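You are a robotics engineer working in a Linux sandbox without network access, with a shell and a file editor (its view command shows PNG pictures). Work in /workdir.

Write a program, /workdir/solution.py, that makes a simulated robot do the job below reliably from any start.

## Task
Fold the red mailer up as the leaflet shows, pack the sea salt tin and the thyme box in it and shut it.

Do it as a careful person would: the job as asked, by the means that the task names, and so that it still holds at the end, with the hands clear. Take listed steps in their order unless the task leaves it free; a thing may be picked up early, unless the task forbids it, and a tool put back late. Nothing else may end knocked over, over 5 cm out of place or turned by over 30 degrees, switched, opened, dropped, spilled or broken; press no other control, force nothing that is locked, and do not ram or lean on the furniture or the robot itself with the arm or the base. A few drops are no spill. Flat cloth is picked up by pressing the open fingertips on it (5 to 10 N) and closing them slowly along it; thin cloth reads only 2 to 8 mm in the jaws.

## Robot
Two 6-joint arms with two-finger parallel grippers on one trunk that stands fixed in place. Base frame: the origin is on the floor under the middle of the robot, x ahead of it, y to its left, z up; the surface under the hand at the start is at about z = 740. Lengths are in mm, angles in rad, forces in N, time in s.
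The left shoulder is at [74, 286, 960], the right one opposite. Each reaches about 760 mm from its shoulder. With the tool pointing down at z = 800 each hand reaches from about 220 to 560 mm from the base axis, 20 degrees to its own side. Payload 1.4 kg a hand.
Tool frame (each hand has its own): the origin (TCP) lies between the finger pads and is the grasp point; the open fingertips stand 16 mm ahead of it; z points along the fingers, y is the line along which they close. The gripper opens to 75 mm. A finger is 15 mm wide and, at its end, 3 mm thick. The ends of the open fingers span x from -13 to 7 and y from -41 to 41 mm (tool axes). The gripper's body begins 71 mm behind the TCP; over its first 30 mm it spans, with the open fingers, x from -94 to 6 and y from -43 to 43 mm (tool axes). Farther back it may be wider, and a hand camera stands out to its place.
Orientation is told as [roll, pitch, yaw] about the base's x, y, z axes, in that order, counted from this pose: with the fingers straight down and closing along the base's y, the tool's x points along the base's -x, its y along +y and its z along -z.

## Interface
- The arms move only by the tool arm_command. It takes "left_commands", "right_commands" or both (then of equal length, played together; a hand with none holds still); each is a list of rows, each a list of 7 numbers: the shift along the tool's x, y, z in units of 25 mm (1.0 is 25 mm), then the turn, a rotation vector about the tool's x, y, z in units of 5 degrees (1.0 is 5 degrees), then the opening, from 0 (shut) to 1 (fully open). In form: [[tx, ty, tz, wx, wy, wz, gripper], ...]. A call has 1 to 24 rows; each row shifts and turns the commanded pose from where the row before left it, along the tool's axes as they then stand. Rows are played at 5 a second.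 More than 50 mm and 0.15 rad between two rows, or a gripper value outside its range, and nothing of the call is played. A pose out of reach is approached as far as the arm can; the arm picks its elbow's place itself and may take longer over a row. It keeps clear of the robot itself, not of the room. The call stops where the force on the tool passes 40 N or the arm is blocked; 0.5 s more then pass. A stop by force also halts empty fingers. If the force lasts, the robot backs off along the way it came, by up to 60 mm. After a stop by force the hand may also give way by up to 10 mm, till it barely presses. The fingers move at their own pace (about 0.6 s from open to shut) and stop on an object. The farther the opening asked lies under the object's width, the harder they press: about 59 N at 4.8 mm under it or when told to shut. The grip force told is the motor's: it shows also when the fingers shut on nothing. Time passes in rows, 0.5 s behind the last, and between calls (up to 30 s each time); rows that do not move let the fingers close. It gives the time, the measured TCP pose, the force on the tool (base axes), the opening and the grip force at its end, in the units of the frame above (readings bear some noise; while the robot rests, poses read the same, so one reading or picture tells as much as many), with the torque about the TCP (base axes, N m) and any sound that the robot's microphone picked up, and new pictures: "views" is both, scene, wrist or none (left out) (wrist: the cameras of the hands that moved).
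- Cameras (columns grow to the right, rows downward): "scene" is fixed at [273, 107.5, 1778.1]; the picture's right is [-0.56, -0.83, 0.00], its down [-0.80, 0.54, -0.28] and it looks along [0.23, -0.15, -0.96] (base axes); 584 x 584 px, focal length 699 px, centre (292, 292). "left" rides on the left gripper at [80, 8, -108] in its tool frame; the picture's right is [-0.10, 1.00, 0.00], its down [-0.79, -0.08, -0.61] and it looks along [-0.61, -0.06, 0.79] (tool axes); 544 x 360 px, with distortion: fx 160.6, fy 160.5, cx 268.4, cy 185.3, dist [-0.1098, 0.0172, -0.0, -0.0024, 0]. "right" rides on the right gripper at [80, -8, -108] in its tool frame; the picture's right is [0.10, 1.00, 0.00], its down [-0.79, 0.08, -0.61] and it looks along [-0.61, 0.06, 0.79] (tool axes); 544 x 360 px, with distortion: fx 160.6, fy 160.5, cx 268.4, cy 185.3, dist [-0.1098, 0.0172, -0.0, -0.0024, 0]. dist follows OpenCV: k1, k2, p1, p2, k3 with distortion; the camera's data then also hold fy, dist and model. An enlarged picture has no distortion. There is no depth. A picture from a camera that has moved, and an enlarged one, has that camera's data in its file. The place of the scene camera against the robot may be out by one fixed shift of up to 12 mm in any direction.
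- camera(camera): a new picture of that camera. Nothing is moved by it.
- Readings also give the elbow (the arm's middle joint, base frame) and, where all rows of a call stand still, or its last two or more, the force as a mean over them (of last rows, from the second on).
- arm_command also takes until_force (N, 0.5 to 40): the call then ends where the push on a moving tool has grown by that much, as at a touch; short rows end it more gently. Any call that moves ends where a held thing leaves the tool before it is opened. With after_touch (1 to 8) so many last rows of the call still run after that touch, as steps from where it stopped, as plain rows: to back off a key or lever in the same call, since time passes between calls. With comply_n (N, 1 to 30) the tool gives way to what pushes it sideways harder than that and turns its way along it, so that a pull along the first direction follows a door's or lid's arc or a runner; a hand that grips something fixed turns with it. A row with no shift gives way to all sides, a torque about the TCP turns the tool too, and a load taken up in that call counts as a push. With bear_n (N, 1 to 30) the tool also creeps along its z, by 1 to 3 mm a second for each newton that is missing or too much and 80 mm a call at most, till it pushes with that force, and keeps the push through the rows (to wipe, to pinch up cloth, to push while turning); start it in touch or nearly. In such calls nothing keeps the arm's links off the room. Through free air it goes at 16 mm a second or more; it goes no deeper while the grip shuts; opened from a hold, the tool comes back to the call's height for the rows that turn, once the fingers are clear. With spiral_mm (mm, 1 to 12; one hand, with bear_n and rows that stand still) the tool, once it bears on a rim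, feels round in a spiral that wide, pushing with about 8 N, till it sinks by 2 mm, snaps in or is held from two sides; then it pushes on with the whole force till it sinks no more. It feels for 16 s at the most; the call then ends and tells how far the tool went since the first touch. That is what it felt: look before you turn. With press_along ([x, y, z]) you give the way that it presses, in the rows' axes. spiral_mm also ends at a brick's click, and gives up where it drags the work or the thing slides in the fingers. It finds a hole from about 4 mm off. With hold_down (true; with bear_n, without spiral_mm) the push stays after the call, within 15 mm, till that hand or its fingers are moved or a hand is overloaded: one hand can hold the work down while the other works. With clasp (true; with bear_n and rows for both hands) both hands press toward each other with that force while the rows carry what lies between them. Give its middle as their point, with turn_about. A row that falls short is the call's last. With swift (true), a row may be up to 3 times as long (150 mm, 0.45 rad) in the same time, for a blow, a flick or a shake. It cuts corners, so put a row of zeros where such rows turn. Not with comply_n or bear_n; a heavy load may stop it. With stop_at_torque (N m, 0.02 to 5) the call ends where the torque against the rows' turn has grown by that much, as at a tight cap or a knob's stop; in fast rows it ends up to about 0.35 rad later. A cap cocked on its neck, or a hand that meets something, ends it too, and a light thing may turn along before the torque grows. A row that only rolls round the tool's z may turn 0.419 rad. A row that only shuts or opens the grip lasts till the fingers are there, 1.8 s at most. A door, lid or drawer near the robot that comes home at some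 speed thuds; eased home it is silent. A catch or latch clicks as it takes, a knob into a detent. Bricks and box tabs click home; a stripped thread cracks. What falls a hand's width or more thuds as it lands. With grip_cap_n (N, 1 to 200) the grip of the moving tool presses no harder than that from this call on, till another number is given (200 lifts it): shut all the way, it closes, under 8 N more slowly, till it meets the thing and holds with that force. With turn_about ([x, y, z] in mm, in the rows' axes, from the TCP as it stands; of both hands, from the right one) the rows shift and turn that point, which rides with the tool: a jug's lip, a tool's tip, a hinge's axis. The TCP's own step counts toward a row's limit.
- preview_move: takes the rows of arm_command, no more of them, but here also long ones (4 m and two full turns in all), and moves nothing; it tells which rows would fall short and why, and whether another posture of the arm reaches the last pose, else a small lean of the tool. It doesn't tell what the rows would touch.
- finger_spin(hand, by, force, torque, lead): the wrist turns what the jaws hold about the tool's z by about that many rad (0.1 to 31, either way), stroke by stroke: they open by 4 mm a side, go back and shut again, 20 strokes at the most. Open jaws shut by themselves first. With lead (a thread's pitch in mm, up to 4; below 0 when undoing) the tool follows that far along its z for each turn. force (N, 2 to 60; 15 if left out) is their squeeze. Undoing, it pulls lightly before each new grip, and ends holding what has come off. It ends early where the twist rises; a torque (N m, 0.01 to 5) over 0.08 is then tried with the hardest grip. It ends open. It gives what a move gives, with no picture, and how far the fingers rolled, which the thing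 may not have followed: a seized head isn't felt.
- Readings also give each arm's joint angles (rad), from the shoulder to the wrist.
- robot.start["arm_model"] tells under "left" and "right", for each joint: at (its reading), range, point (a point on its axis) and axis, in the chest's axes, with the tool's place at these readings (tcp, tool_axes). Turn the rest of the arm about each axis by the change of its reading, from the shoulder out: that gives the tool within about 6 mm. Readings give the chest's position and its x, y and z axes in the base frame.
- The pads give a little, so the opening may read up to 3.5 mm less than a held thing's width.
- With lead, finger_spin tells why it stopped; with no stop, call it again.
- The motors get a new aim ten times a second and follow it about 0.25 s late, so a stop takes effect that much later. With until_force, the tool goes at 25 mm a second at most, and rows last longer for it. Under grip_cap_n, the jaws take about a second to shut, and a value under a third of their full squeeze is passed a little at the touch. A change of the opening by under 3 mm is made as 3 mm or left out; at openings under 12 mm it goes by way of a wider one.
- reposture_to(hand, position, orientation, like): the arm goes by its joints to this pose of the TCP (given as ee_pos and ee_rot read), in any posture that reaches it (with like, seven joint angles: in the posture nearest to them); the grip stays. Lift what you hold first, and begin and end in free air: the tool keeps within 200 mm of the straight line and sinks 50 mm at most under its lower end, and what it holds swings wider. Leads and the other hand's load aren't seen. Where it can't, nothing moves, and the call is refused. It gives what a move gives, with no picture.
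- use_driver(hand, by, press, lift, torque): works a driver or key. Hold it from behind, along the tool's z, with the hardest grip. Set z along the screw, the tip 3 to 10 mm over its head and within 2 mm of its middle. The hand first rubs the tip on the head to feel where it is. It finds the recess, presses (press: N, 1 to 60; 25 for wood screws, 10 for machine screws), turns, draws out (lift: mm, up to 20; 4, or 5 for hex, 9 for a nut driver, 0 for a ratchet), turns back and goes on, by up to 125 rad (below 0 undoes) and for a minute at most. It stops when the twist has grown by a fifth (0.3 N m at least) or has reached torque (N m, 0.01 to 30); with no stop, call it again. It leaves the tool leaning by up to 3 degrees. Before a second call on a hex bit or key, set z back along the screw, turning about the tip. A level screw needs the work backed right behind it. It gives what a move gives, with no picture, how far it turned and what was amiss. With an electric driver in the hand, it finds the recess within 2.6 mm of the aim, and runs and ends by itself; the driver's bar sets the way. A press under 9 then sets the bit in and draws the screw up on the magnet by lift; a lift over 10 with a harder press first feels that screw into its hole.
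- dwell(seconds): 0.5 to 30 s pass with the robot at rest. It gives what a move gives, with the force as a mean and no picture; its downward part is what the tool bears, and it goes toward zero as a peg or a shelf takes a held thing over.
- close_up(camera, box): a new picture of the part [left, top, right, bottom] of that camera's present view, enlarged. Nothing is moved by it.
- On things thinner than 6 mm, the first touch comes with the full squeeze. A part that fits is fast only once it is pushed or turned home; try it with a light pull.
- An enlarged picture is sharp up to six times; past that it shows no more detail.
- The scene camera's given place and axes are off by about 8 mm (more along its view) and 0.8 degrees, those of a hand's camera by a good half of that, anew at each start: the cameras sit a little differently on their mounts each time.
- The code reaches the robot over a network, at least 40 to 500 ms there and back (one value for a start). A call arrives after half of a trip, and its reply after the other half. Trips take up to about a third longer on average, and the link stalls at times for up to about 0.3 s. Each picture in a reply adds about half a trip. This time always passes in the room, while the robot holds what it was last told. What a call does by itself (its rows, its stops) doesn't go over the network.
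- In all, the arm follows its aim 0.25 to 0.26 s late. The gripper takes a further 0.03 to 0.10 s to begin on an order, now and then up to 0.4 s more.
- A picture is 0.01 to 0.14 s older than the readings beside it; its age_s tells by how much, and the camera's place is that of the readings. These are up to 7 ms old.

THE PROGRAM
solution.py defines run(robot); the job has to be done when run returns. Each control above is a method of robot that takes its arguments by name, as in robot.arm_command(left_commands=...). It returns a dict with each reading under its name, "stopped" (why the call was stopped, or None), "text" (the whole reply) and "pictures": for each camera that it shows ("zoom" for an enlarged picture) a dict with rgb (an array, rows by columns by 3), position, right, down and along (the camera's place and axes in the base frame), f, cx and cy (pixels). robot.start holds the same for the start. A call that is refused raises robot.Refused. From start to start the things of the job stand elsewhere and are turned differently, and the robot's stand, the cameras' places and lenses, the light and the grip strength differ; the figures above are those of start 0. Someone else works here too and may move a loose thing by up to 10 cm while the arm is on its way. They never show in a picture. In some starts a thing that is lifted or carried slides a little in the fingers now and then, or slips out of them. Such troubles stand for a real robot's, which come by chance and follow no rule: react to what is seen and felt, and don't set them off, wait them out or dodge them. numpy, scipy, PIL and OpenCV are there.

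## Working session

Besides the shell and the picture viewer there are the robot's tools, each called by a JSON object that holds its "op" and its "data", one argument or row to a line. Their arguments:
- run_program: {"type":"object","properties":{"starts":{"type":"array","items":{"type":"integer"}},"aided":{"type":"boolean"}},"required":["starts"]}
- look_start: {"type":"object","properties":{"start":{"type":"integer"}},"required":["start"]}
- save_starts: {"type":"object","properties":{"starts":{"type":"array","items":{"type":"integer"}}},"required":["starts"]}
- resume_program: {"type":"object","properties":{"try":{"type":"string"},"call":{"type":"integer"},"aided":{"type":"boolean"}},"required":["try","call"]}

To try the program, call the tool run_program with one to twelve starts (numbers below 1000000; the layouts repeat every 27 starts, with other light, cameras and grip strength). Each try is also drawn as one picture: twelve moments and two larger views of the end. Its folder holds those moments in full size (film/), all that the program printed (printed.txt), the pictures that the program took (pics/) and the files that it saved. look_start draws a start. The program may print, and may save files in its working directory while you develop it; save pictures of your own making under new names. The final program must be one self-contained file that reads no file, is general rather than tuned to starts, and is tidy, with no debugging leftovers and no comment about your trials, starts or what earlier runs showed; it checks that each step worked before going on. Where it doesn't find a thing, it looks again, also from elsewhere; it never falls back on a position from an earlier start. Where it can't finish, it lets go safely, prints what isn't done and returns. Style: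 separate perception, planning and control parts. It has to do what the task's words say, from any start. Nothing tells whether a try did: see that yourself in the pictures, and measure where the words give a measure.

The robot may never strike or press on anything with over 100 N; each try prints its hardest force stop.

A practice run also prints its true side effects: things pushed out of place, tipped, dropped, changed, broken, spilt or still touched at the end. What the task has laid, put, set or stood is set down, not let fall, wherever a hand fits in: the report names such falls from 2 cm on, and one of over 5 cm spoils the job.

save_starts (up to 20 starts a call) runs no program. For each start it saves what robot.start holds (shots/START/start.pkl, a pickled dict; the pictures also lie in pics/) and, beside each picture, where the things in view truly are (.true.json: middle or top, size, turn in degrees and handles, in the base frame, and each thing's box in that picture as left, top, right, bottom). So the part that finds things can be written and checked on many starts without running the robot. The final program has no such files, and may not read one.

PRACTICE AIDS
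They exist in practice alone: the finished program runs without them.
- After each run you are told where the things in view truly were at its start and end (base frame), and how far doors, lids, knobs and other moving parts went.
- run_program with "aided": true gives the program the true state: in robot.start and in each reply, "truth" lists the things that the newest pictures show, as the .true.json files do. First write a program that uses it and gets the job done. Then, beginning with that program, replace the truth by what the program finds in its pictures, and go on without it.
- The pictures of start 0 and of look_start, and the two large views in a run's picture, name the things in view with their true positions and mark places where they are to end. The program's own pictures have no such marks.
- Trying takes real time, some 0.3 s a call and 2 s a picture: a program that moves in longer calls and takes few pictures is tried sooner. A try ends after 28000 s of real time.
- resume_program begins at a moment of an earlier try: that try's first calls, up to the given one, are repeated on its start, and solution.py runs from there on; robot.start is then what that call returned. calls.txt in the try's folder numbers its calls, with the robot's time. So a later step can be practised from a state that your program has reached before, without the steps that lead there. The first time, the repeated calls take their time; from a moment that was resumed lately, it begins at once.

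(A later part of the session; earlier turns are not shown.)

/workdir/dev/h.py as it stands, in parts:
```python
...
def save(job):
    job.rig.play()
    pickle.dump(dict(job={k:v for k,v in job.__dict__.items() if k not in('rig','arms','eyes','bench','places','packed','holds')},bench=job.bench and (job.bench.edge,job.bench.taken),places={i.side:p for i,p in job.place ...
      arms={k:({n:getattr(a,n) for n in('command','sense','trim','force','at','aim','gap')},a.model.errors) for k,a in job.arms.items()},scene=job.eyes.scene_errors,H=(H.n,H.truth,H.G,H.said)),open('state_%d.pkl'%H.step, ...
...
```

```bash
cd /workdir && cmp solution.py final_093.py && echo same && wc -l solution.py && ls runs | tail -15 && ls runs/093_start558 && grep -n -i -E "stop|force" runs/093_start546/calls.txt | head -20
```

```text
same
2209 solution.py
090_start229
091_start229
092_start229
093_start543
093_start544
093_start546
093_start547
093_start548
093_start550
093_start551
093_start555
093_start558
093_start562
093_start563
093_start566
calls.txt
film
film.png
pics
printed.txt
solution.py
```

```bash
cd /workdir && for s in 546 555 558; do echo == $s; cat runs/093_start$s/printed.txt | tail -20; head -5 runs/093_start$s/calls.txt; ls runs/093_start$s/film; done
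```

```text
== 546
The mailer is folded, packed and shut.
1 3.0 s arm_command
2 3.1 s camera
3 3.3 s camera
4 3.5 s camera
5 8.5 s arm_command
00_0s.png
01_38s.png
02_73s.png
03_113s.png
04_162s.png
05_243s.png
06_348s.png
07_485s.png
08_686s.png
09_802s.png
10_945s.png
11_1049s.png
== 555
The mailer is folded, packed and shut.
1 1.4 s arm_command
2 1.4 s camera
3 1.6 s camera
4 1.7 s camera
5 6.7 s arm_command
00_0s.png
01_35s.png
02_71s.png
03_117s.png
04_172s.png
05_243s.png
06_352s.png
07_509s.png
08_702s.png
09_821s.png
10_970s.png
11_1120s.png
== 558
The mailer is folded, packed and shut.
1 2.4 s arm_command
2 2.5 s camera
3 2.6 s camera
4 2.7 s camera
5 7.8 s arm_command
00_0s.png
01_36s.png
02_72s.png
03_121s.png
04_175s.png
05_259s.png
06_362s.png
07_515s.png
08_728s.png
09_817s.png
10_966s.png
11_1099s.png
```

View /workdir/runs/093_start558/film.png

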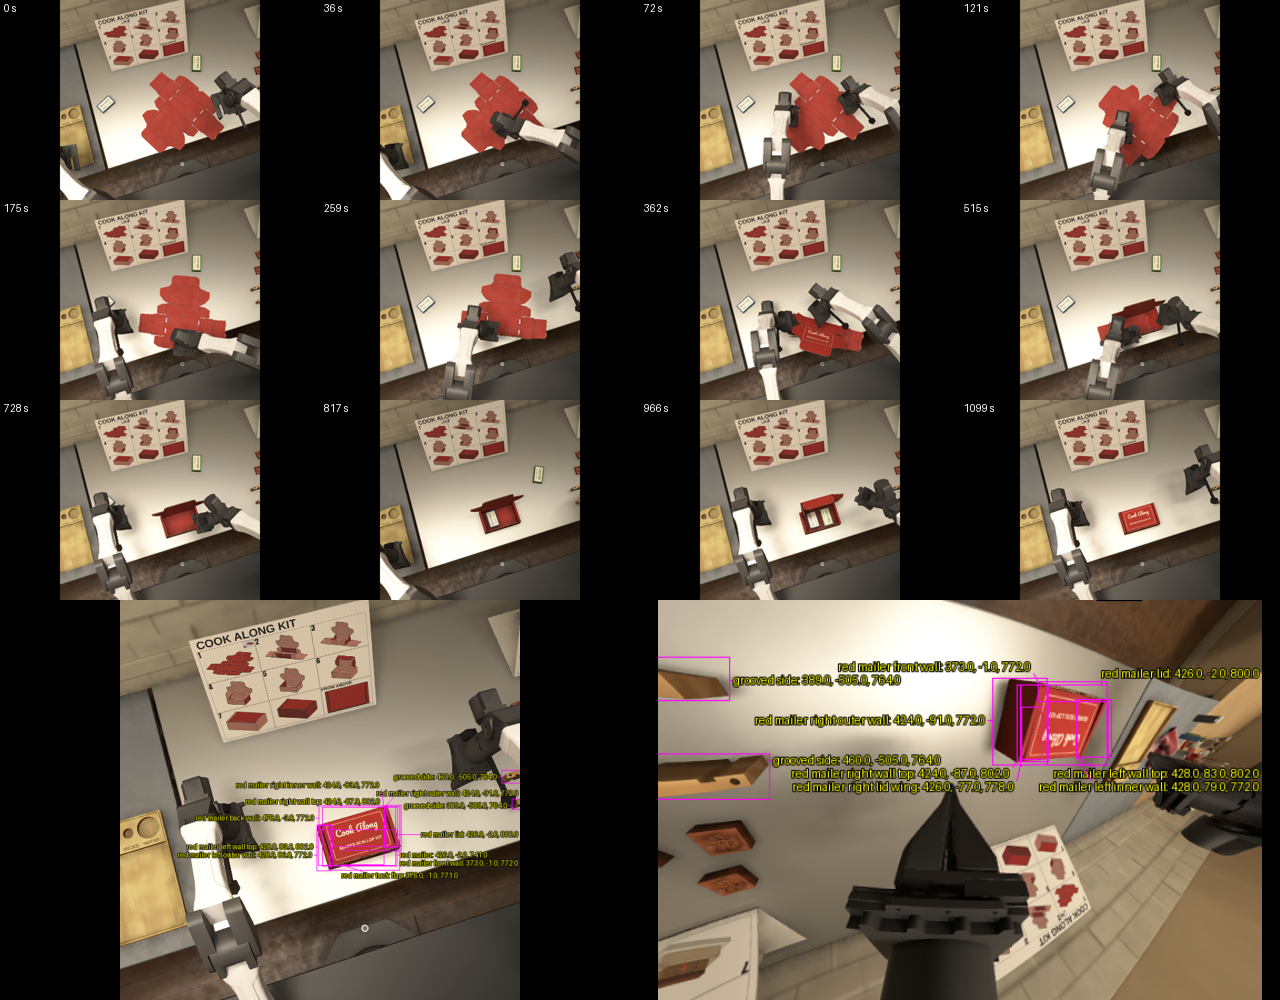

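View /workdir/runs/093_start546/film.png

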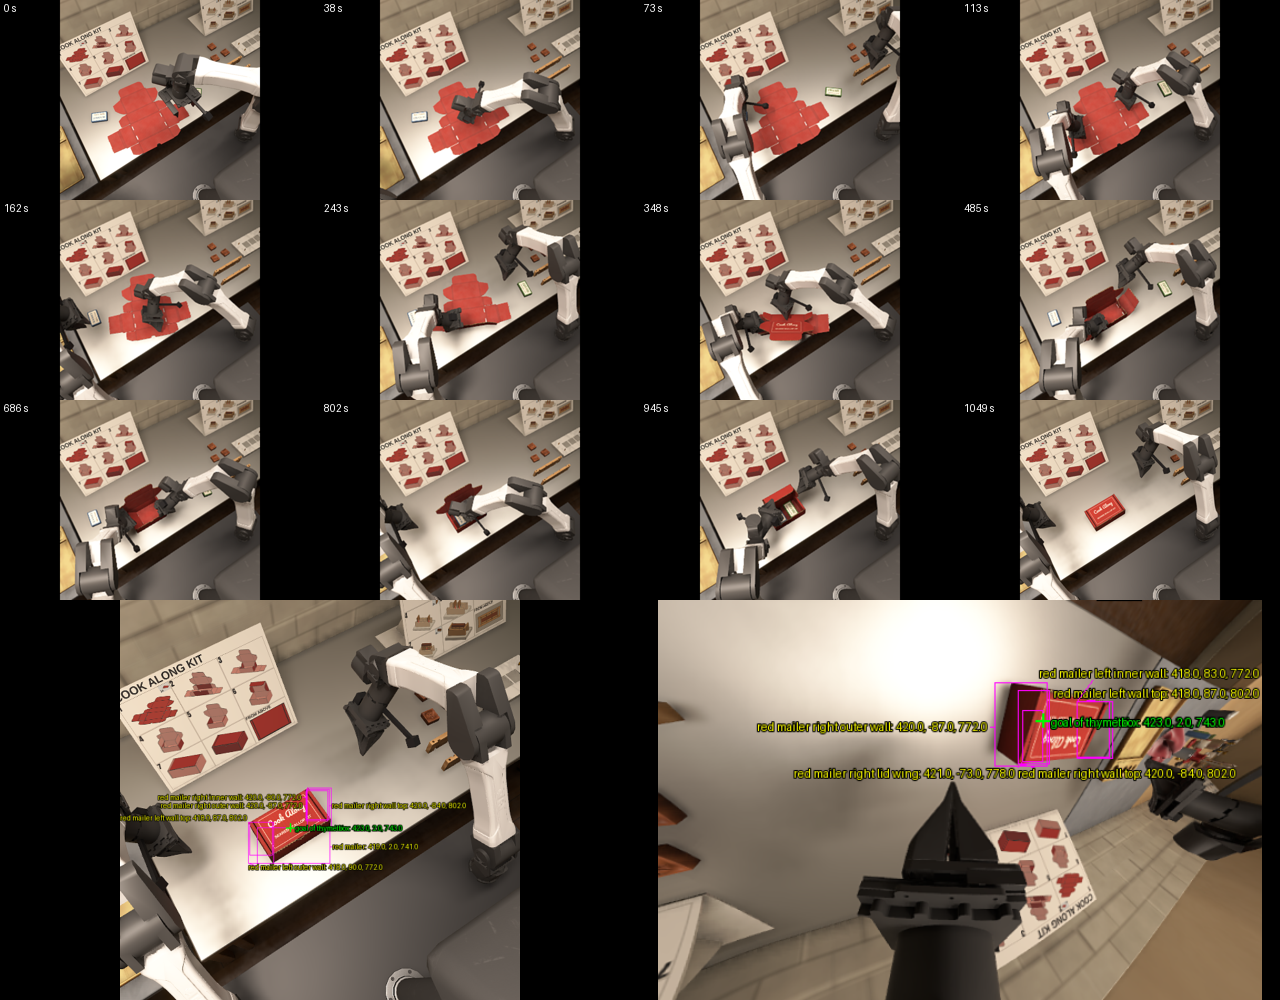

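View /workdir/runs/093_start555/film.png

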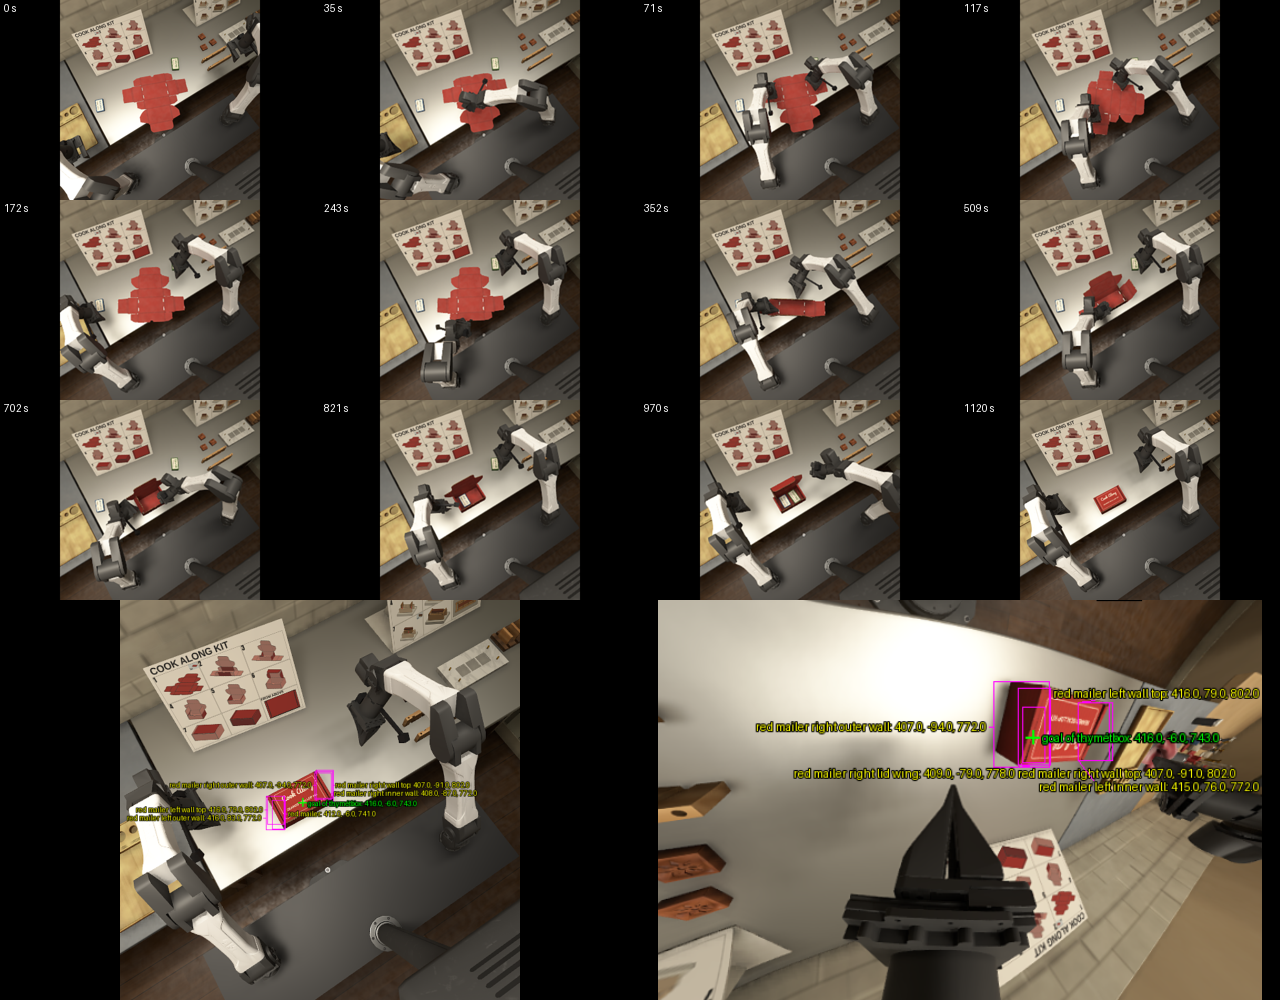

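```bash
cd /workdir && cmp solution.py final_093.py && for d in runs/093_start*; do cmp solution.py $d/solution.py || echo differs $d; done; echo checked
python3 - <<'E'
import glob, numpy as np, cv2
from PIL import Image, ImageDraw
ds = sorted(glob.glob('runs/093_start*'))
S = 260
M = Image.new('RGB', (S*6, S*4))
for i, d in enumerate(ds):
    fs = sorted(glob.glob(d+'/film/*.png'))
    last = Image.open(fs[-1]).convert('RGB')
    a = np.asarray(last).astype(int)
    m = ((a[...,0] > 1.9*a[...,1]) & (a[...,0] > 1.9*a[...,2]) & (a[...,0] > 90)).astype(np.uint8)
    m = cv2.morphologyEx(m, cv2.MORPH_CLOSE, np.ones((7,7), np.uint8))
    n, lab, st, c = cv2.connectedComponentsWithStats(m)
    k = 1+np.argmax(st[1:,4]); cx, cy = c[k]; r = int(0.8*max(st[k,2], st[k,3]))
    for j, f in enumerate(fs[-2:]):
        im = Image.open(f).convert('RGB').crop((int(cx-r), int(cy-r), int(cx+r), int(cy+r))).resize((S,S), Image.LANCZOS)
        dr = ImageDraw.Draw(im); dr.rectangle((0,0,110,13), fill='black'); dr.text((2,1), d[-3:]+' '+f.split('_')[-1][:-4], fill='yellow')
        M.paste(im, (((i%3)*2+j)*S, (i//3)*S))
M.save('pics/end_093.png')
E
for s in 546 555; do echo == $s; awk 'NF>4' runs/093_start$s/calls.txt | head; done
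```

```text
checked
== 546
== 555
```

View /workdir/pics/end_093.png

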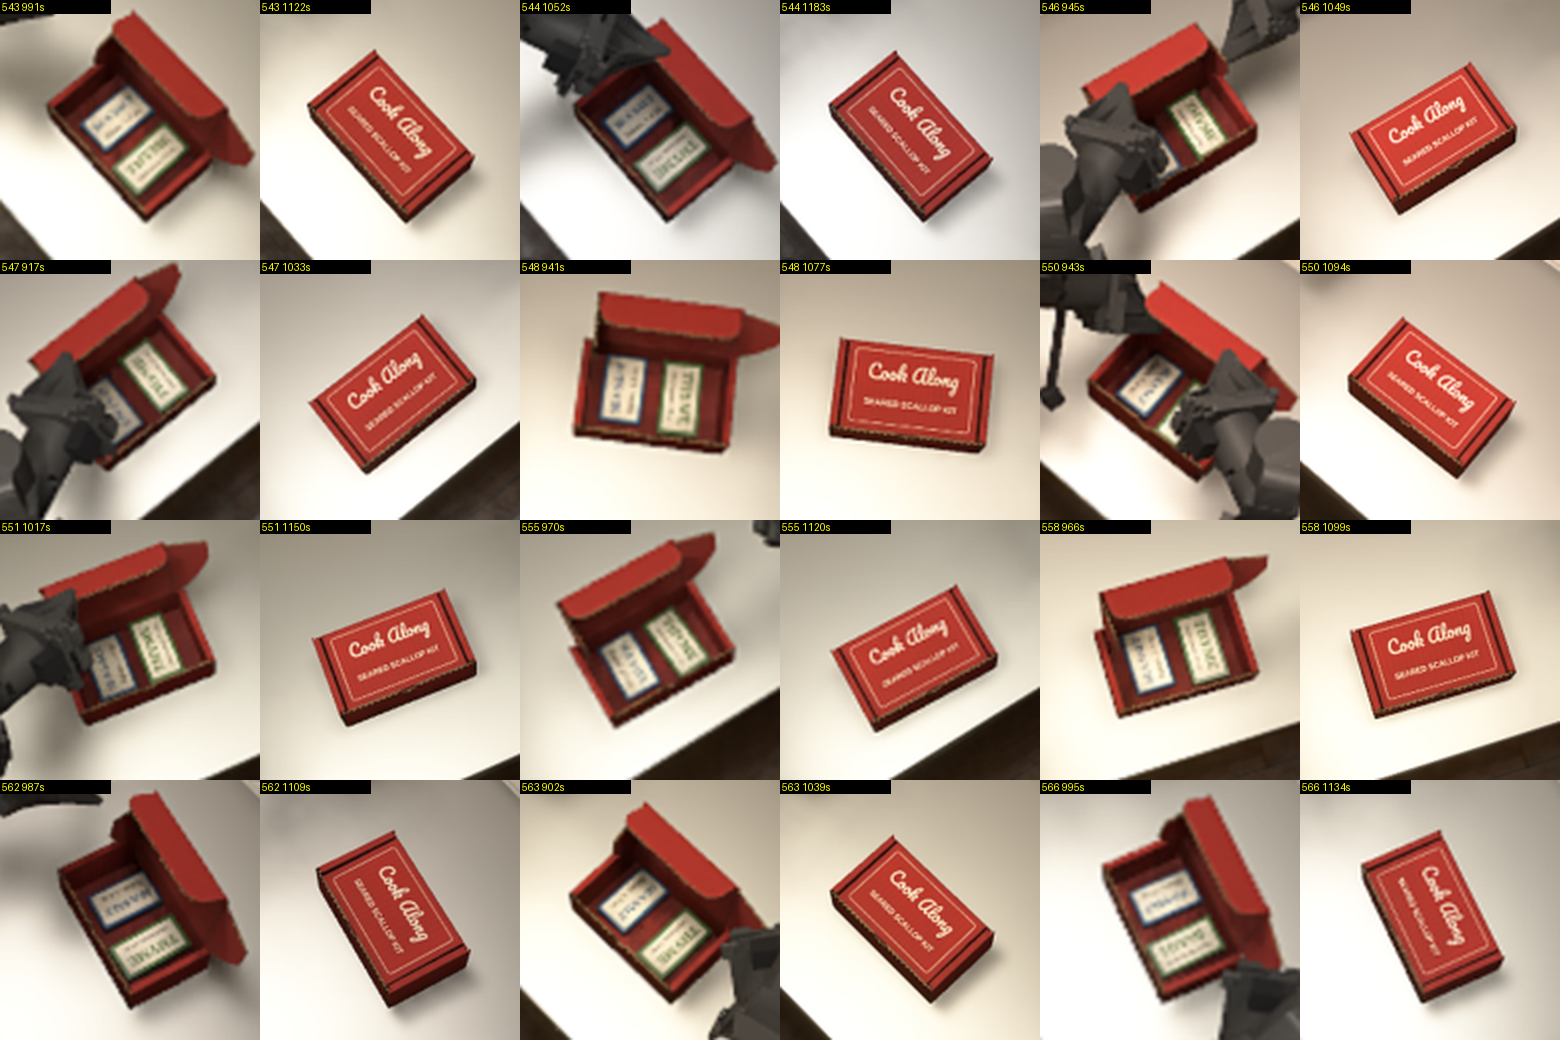

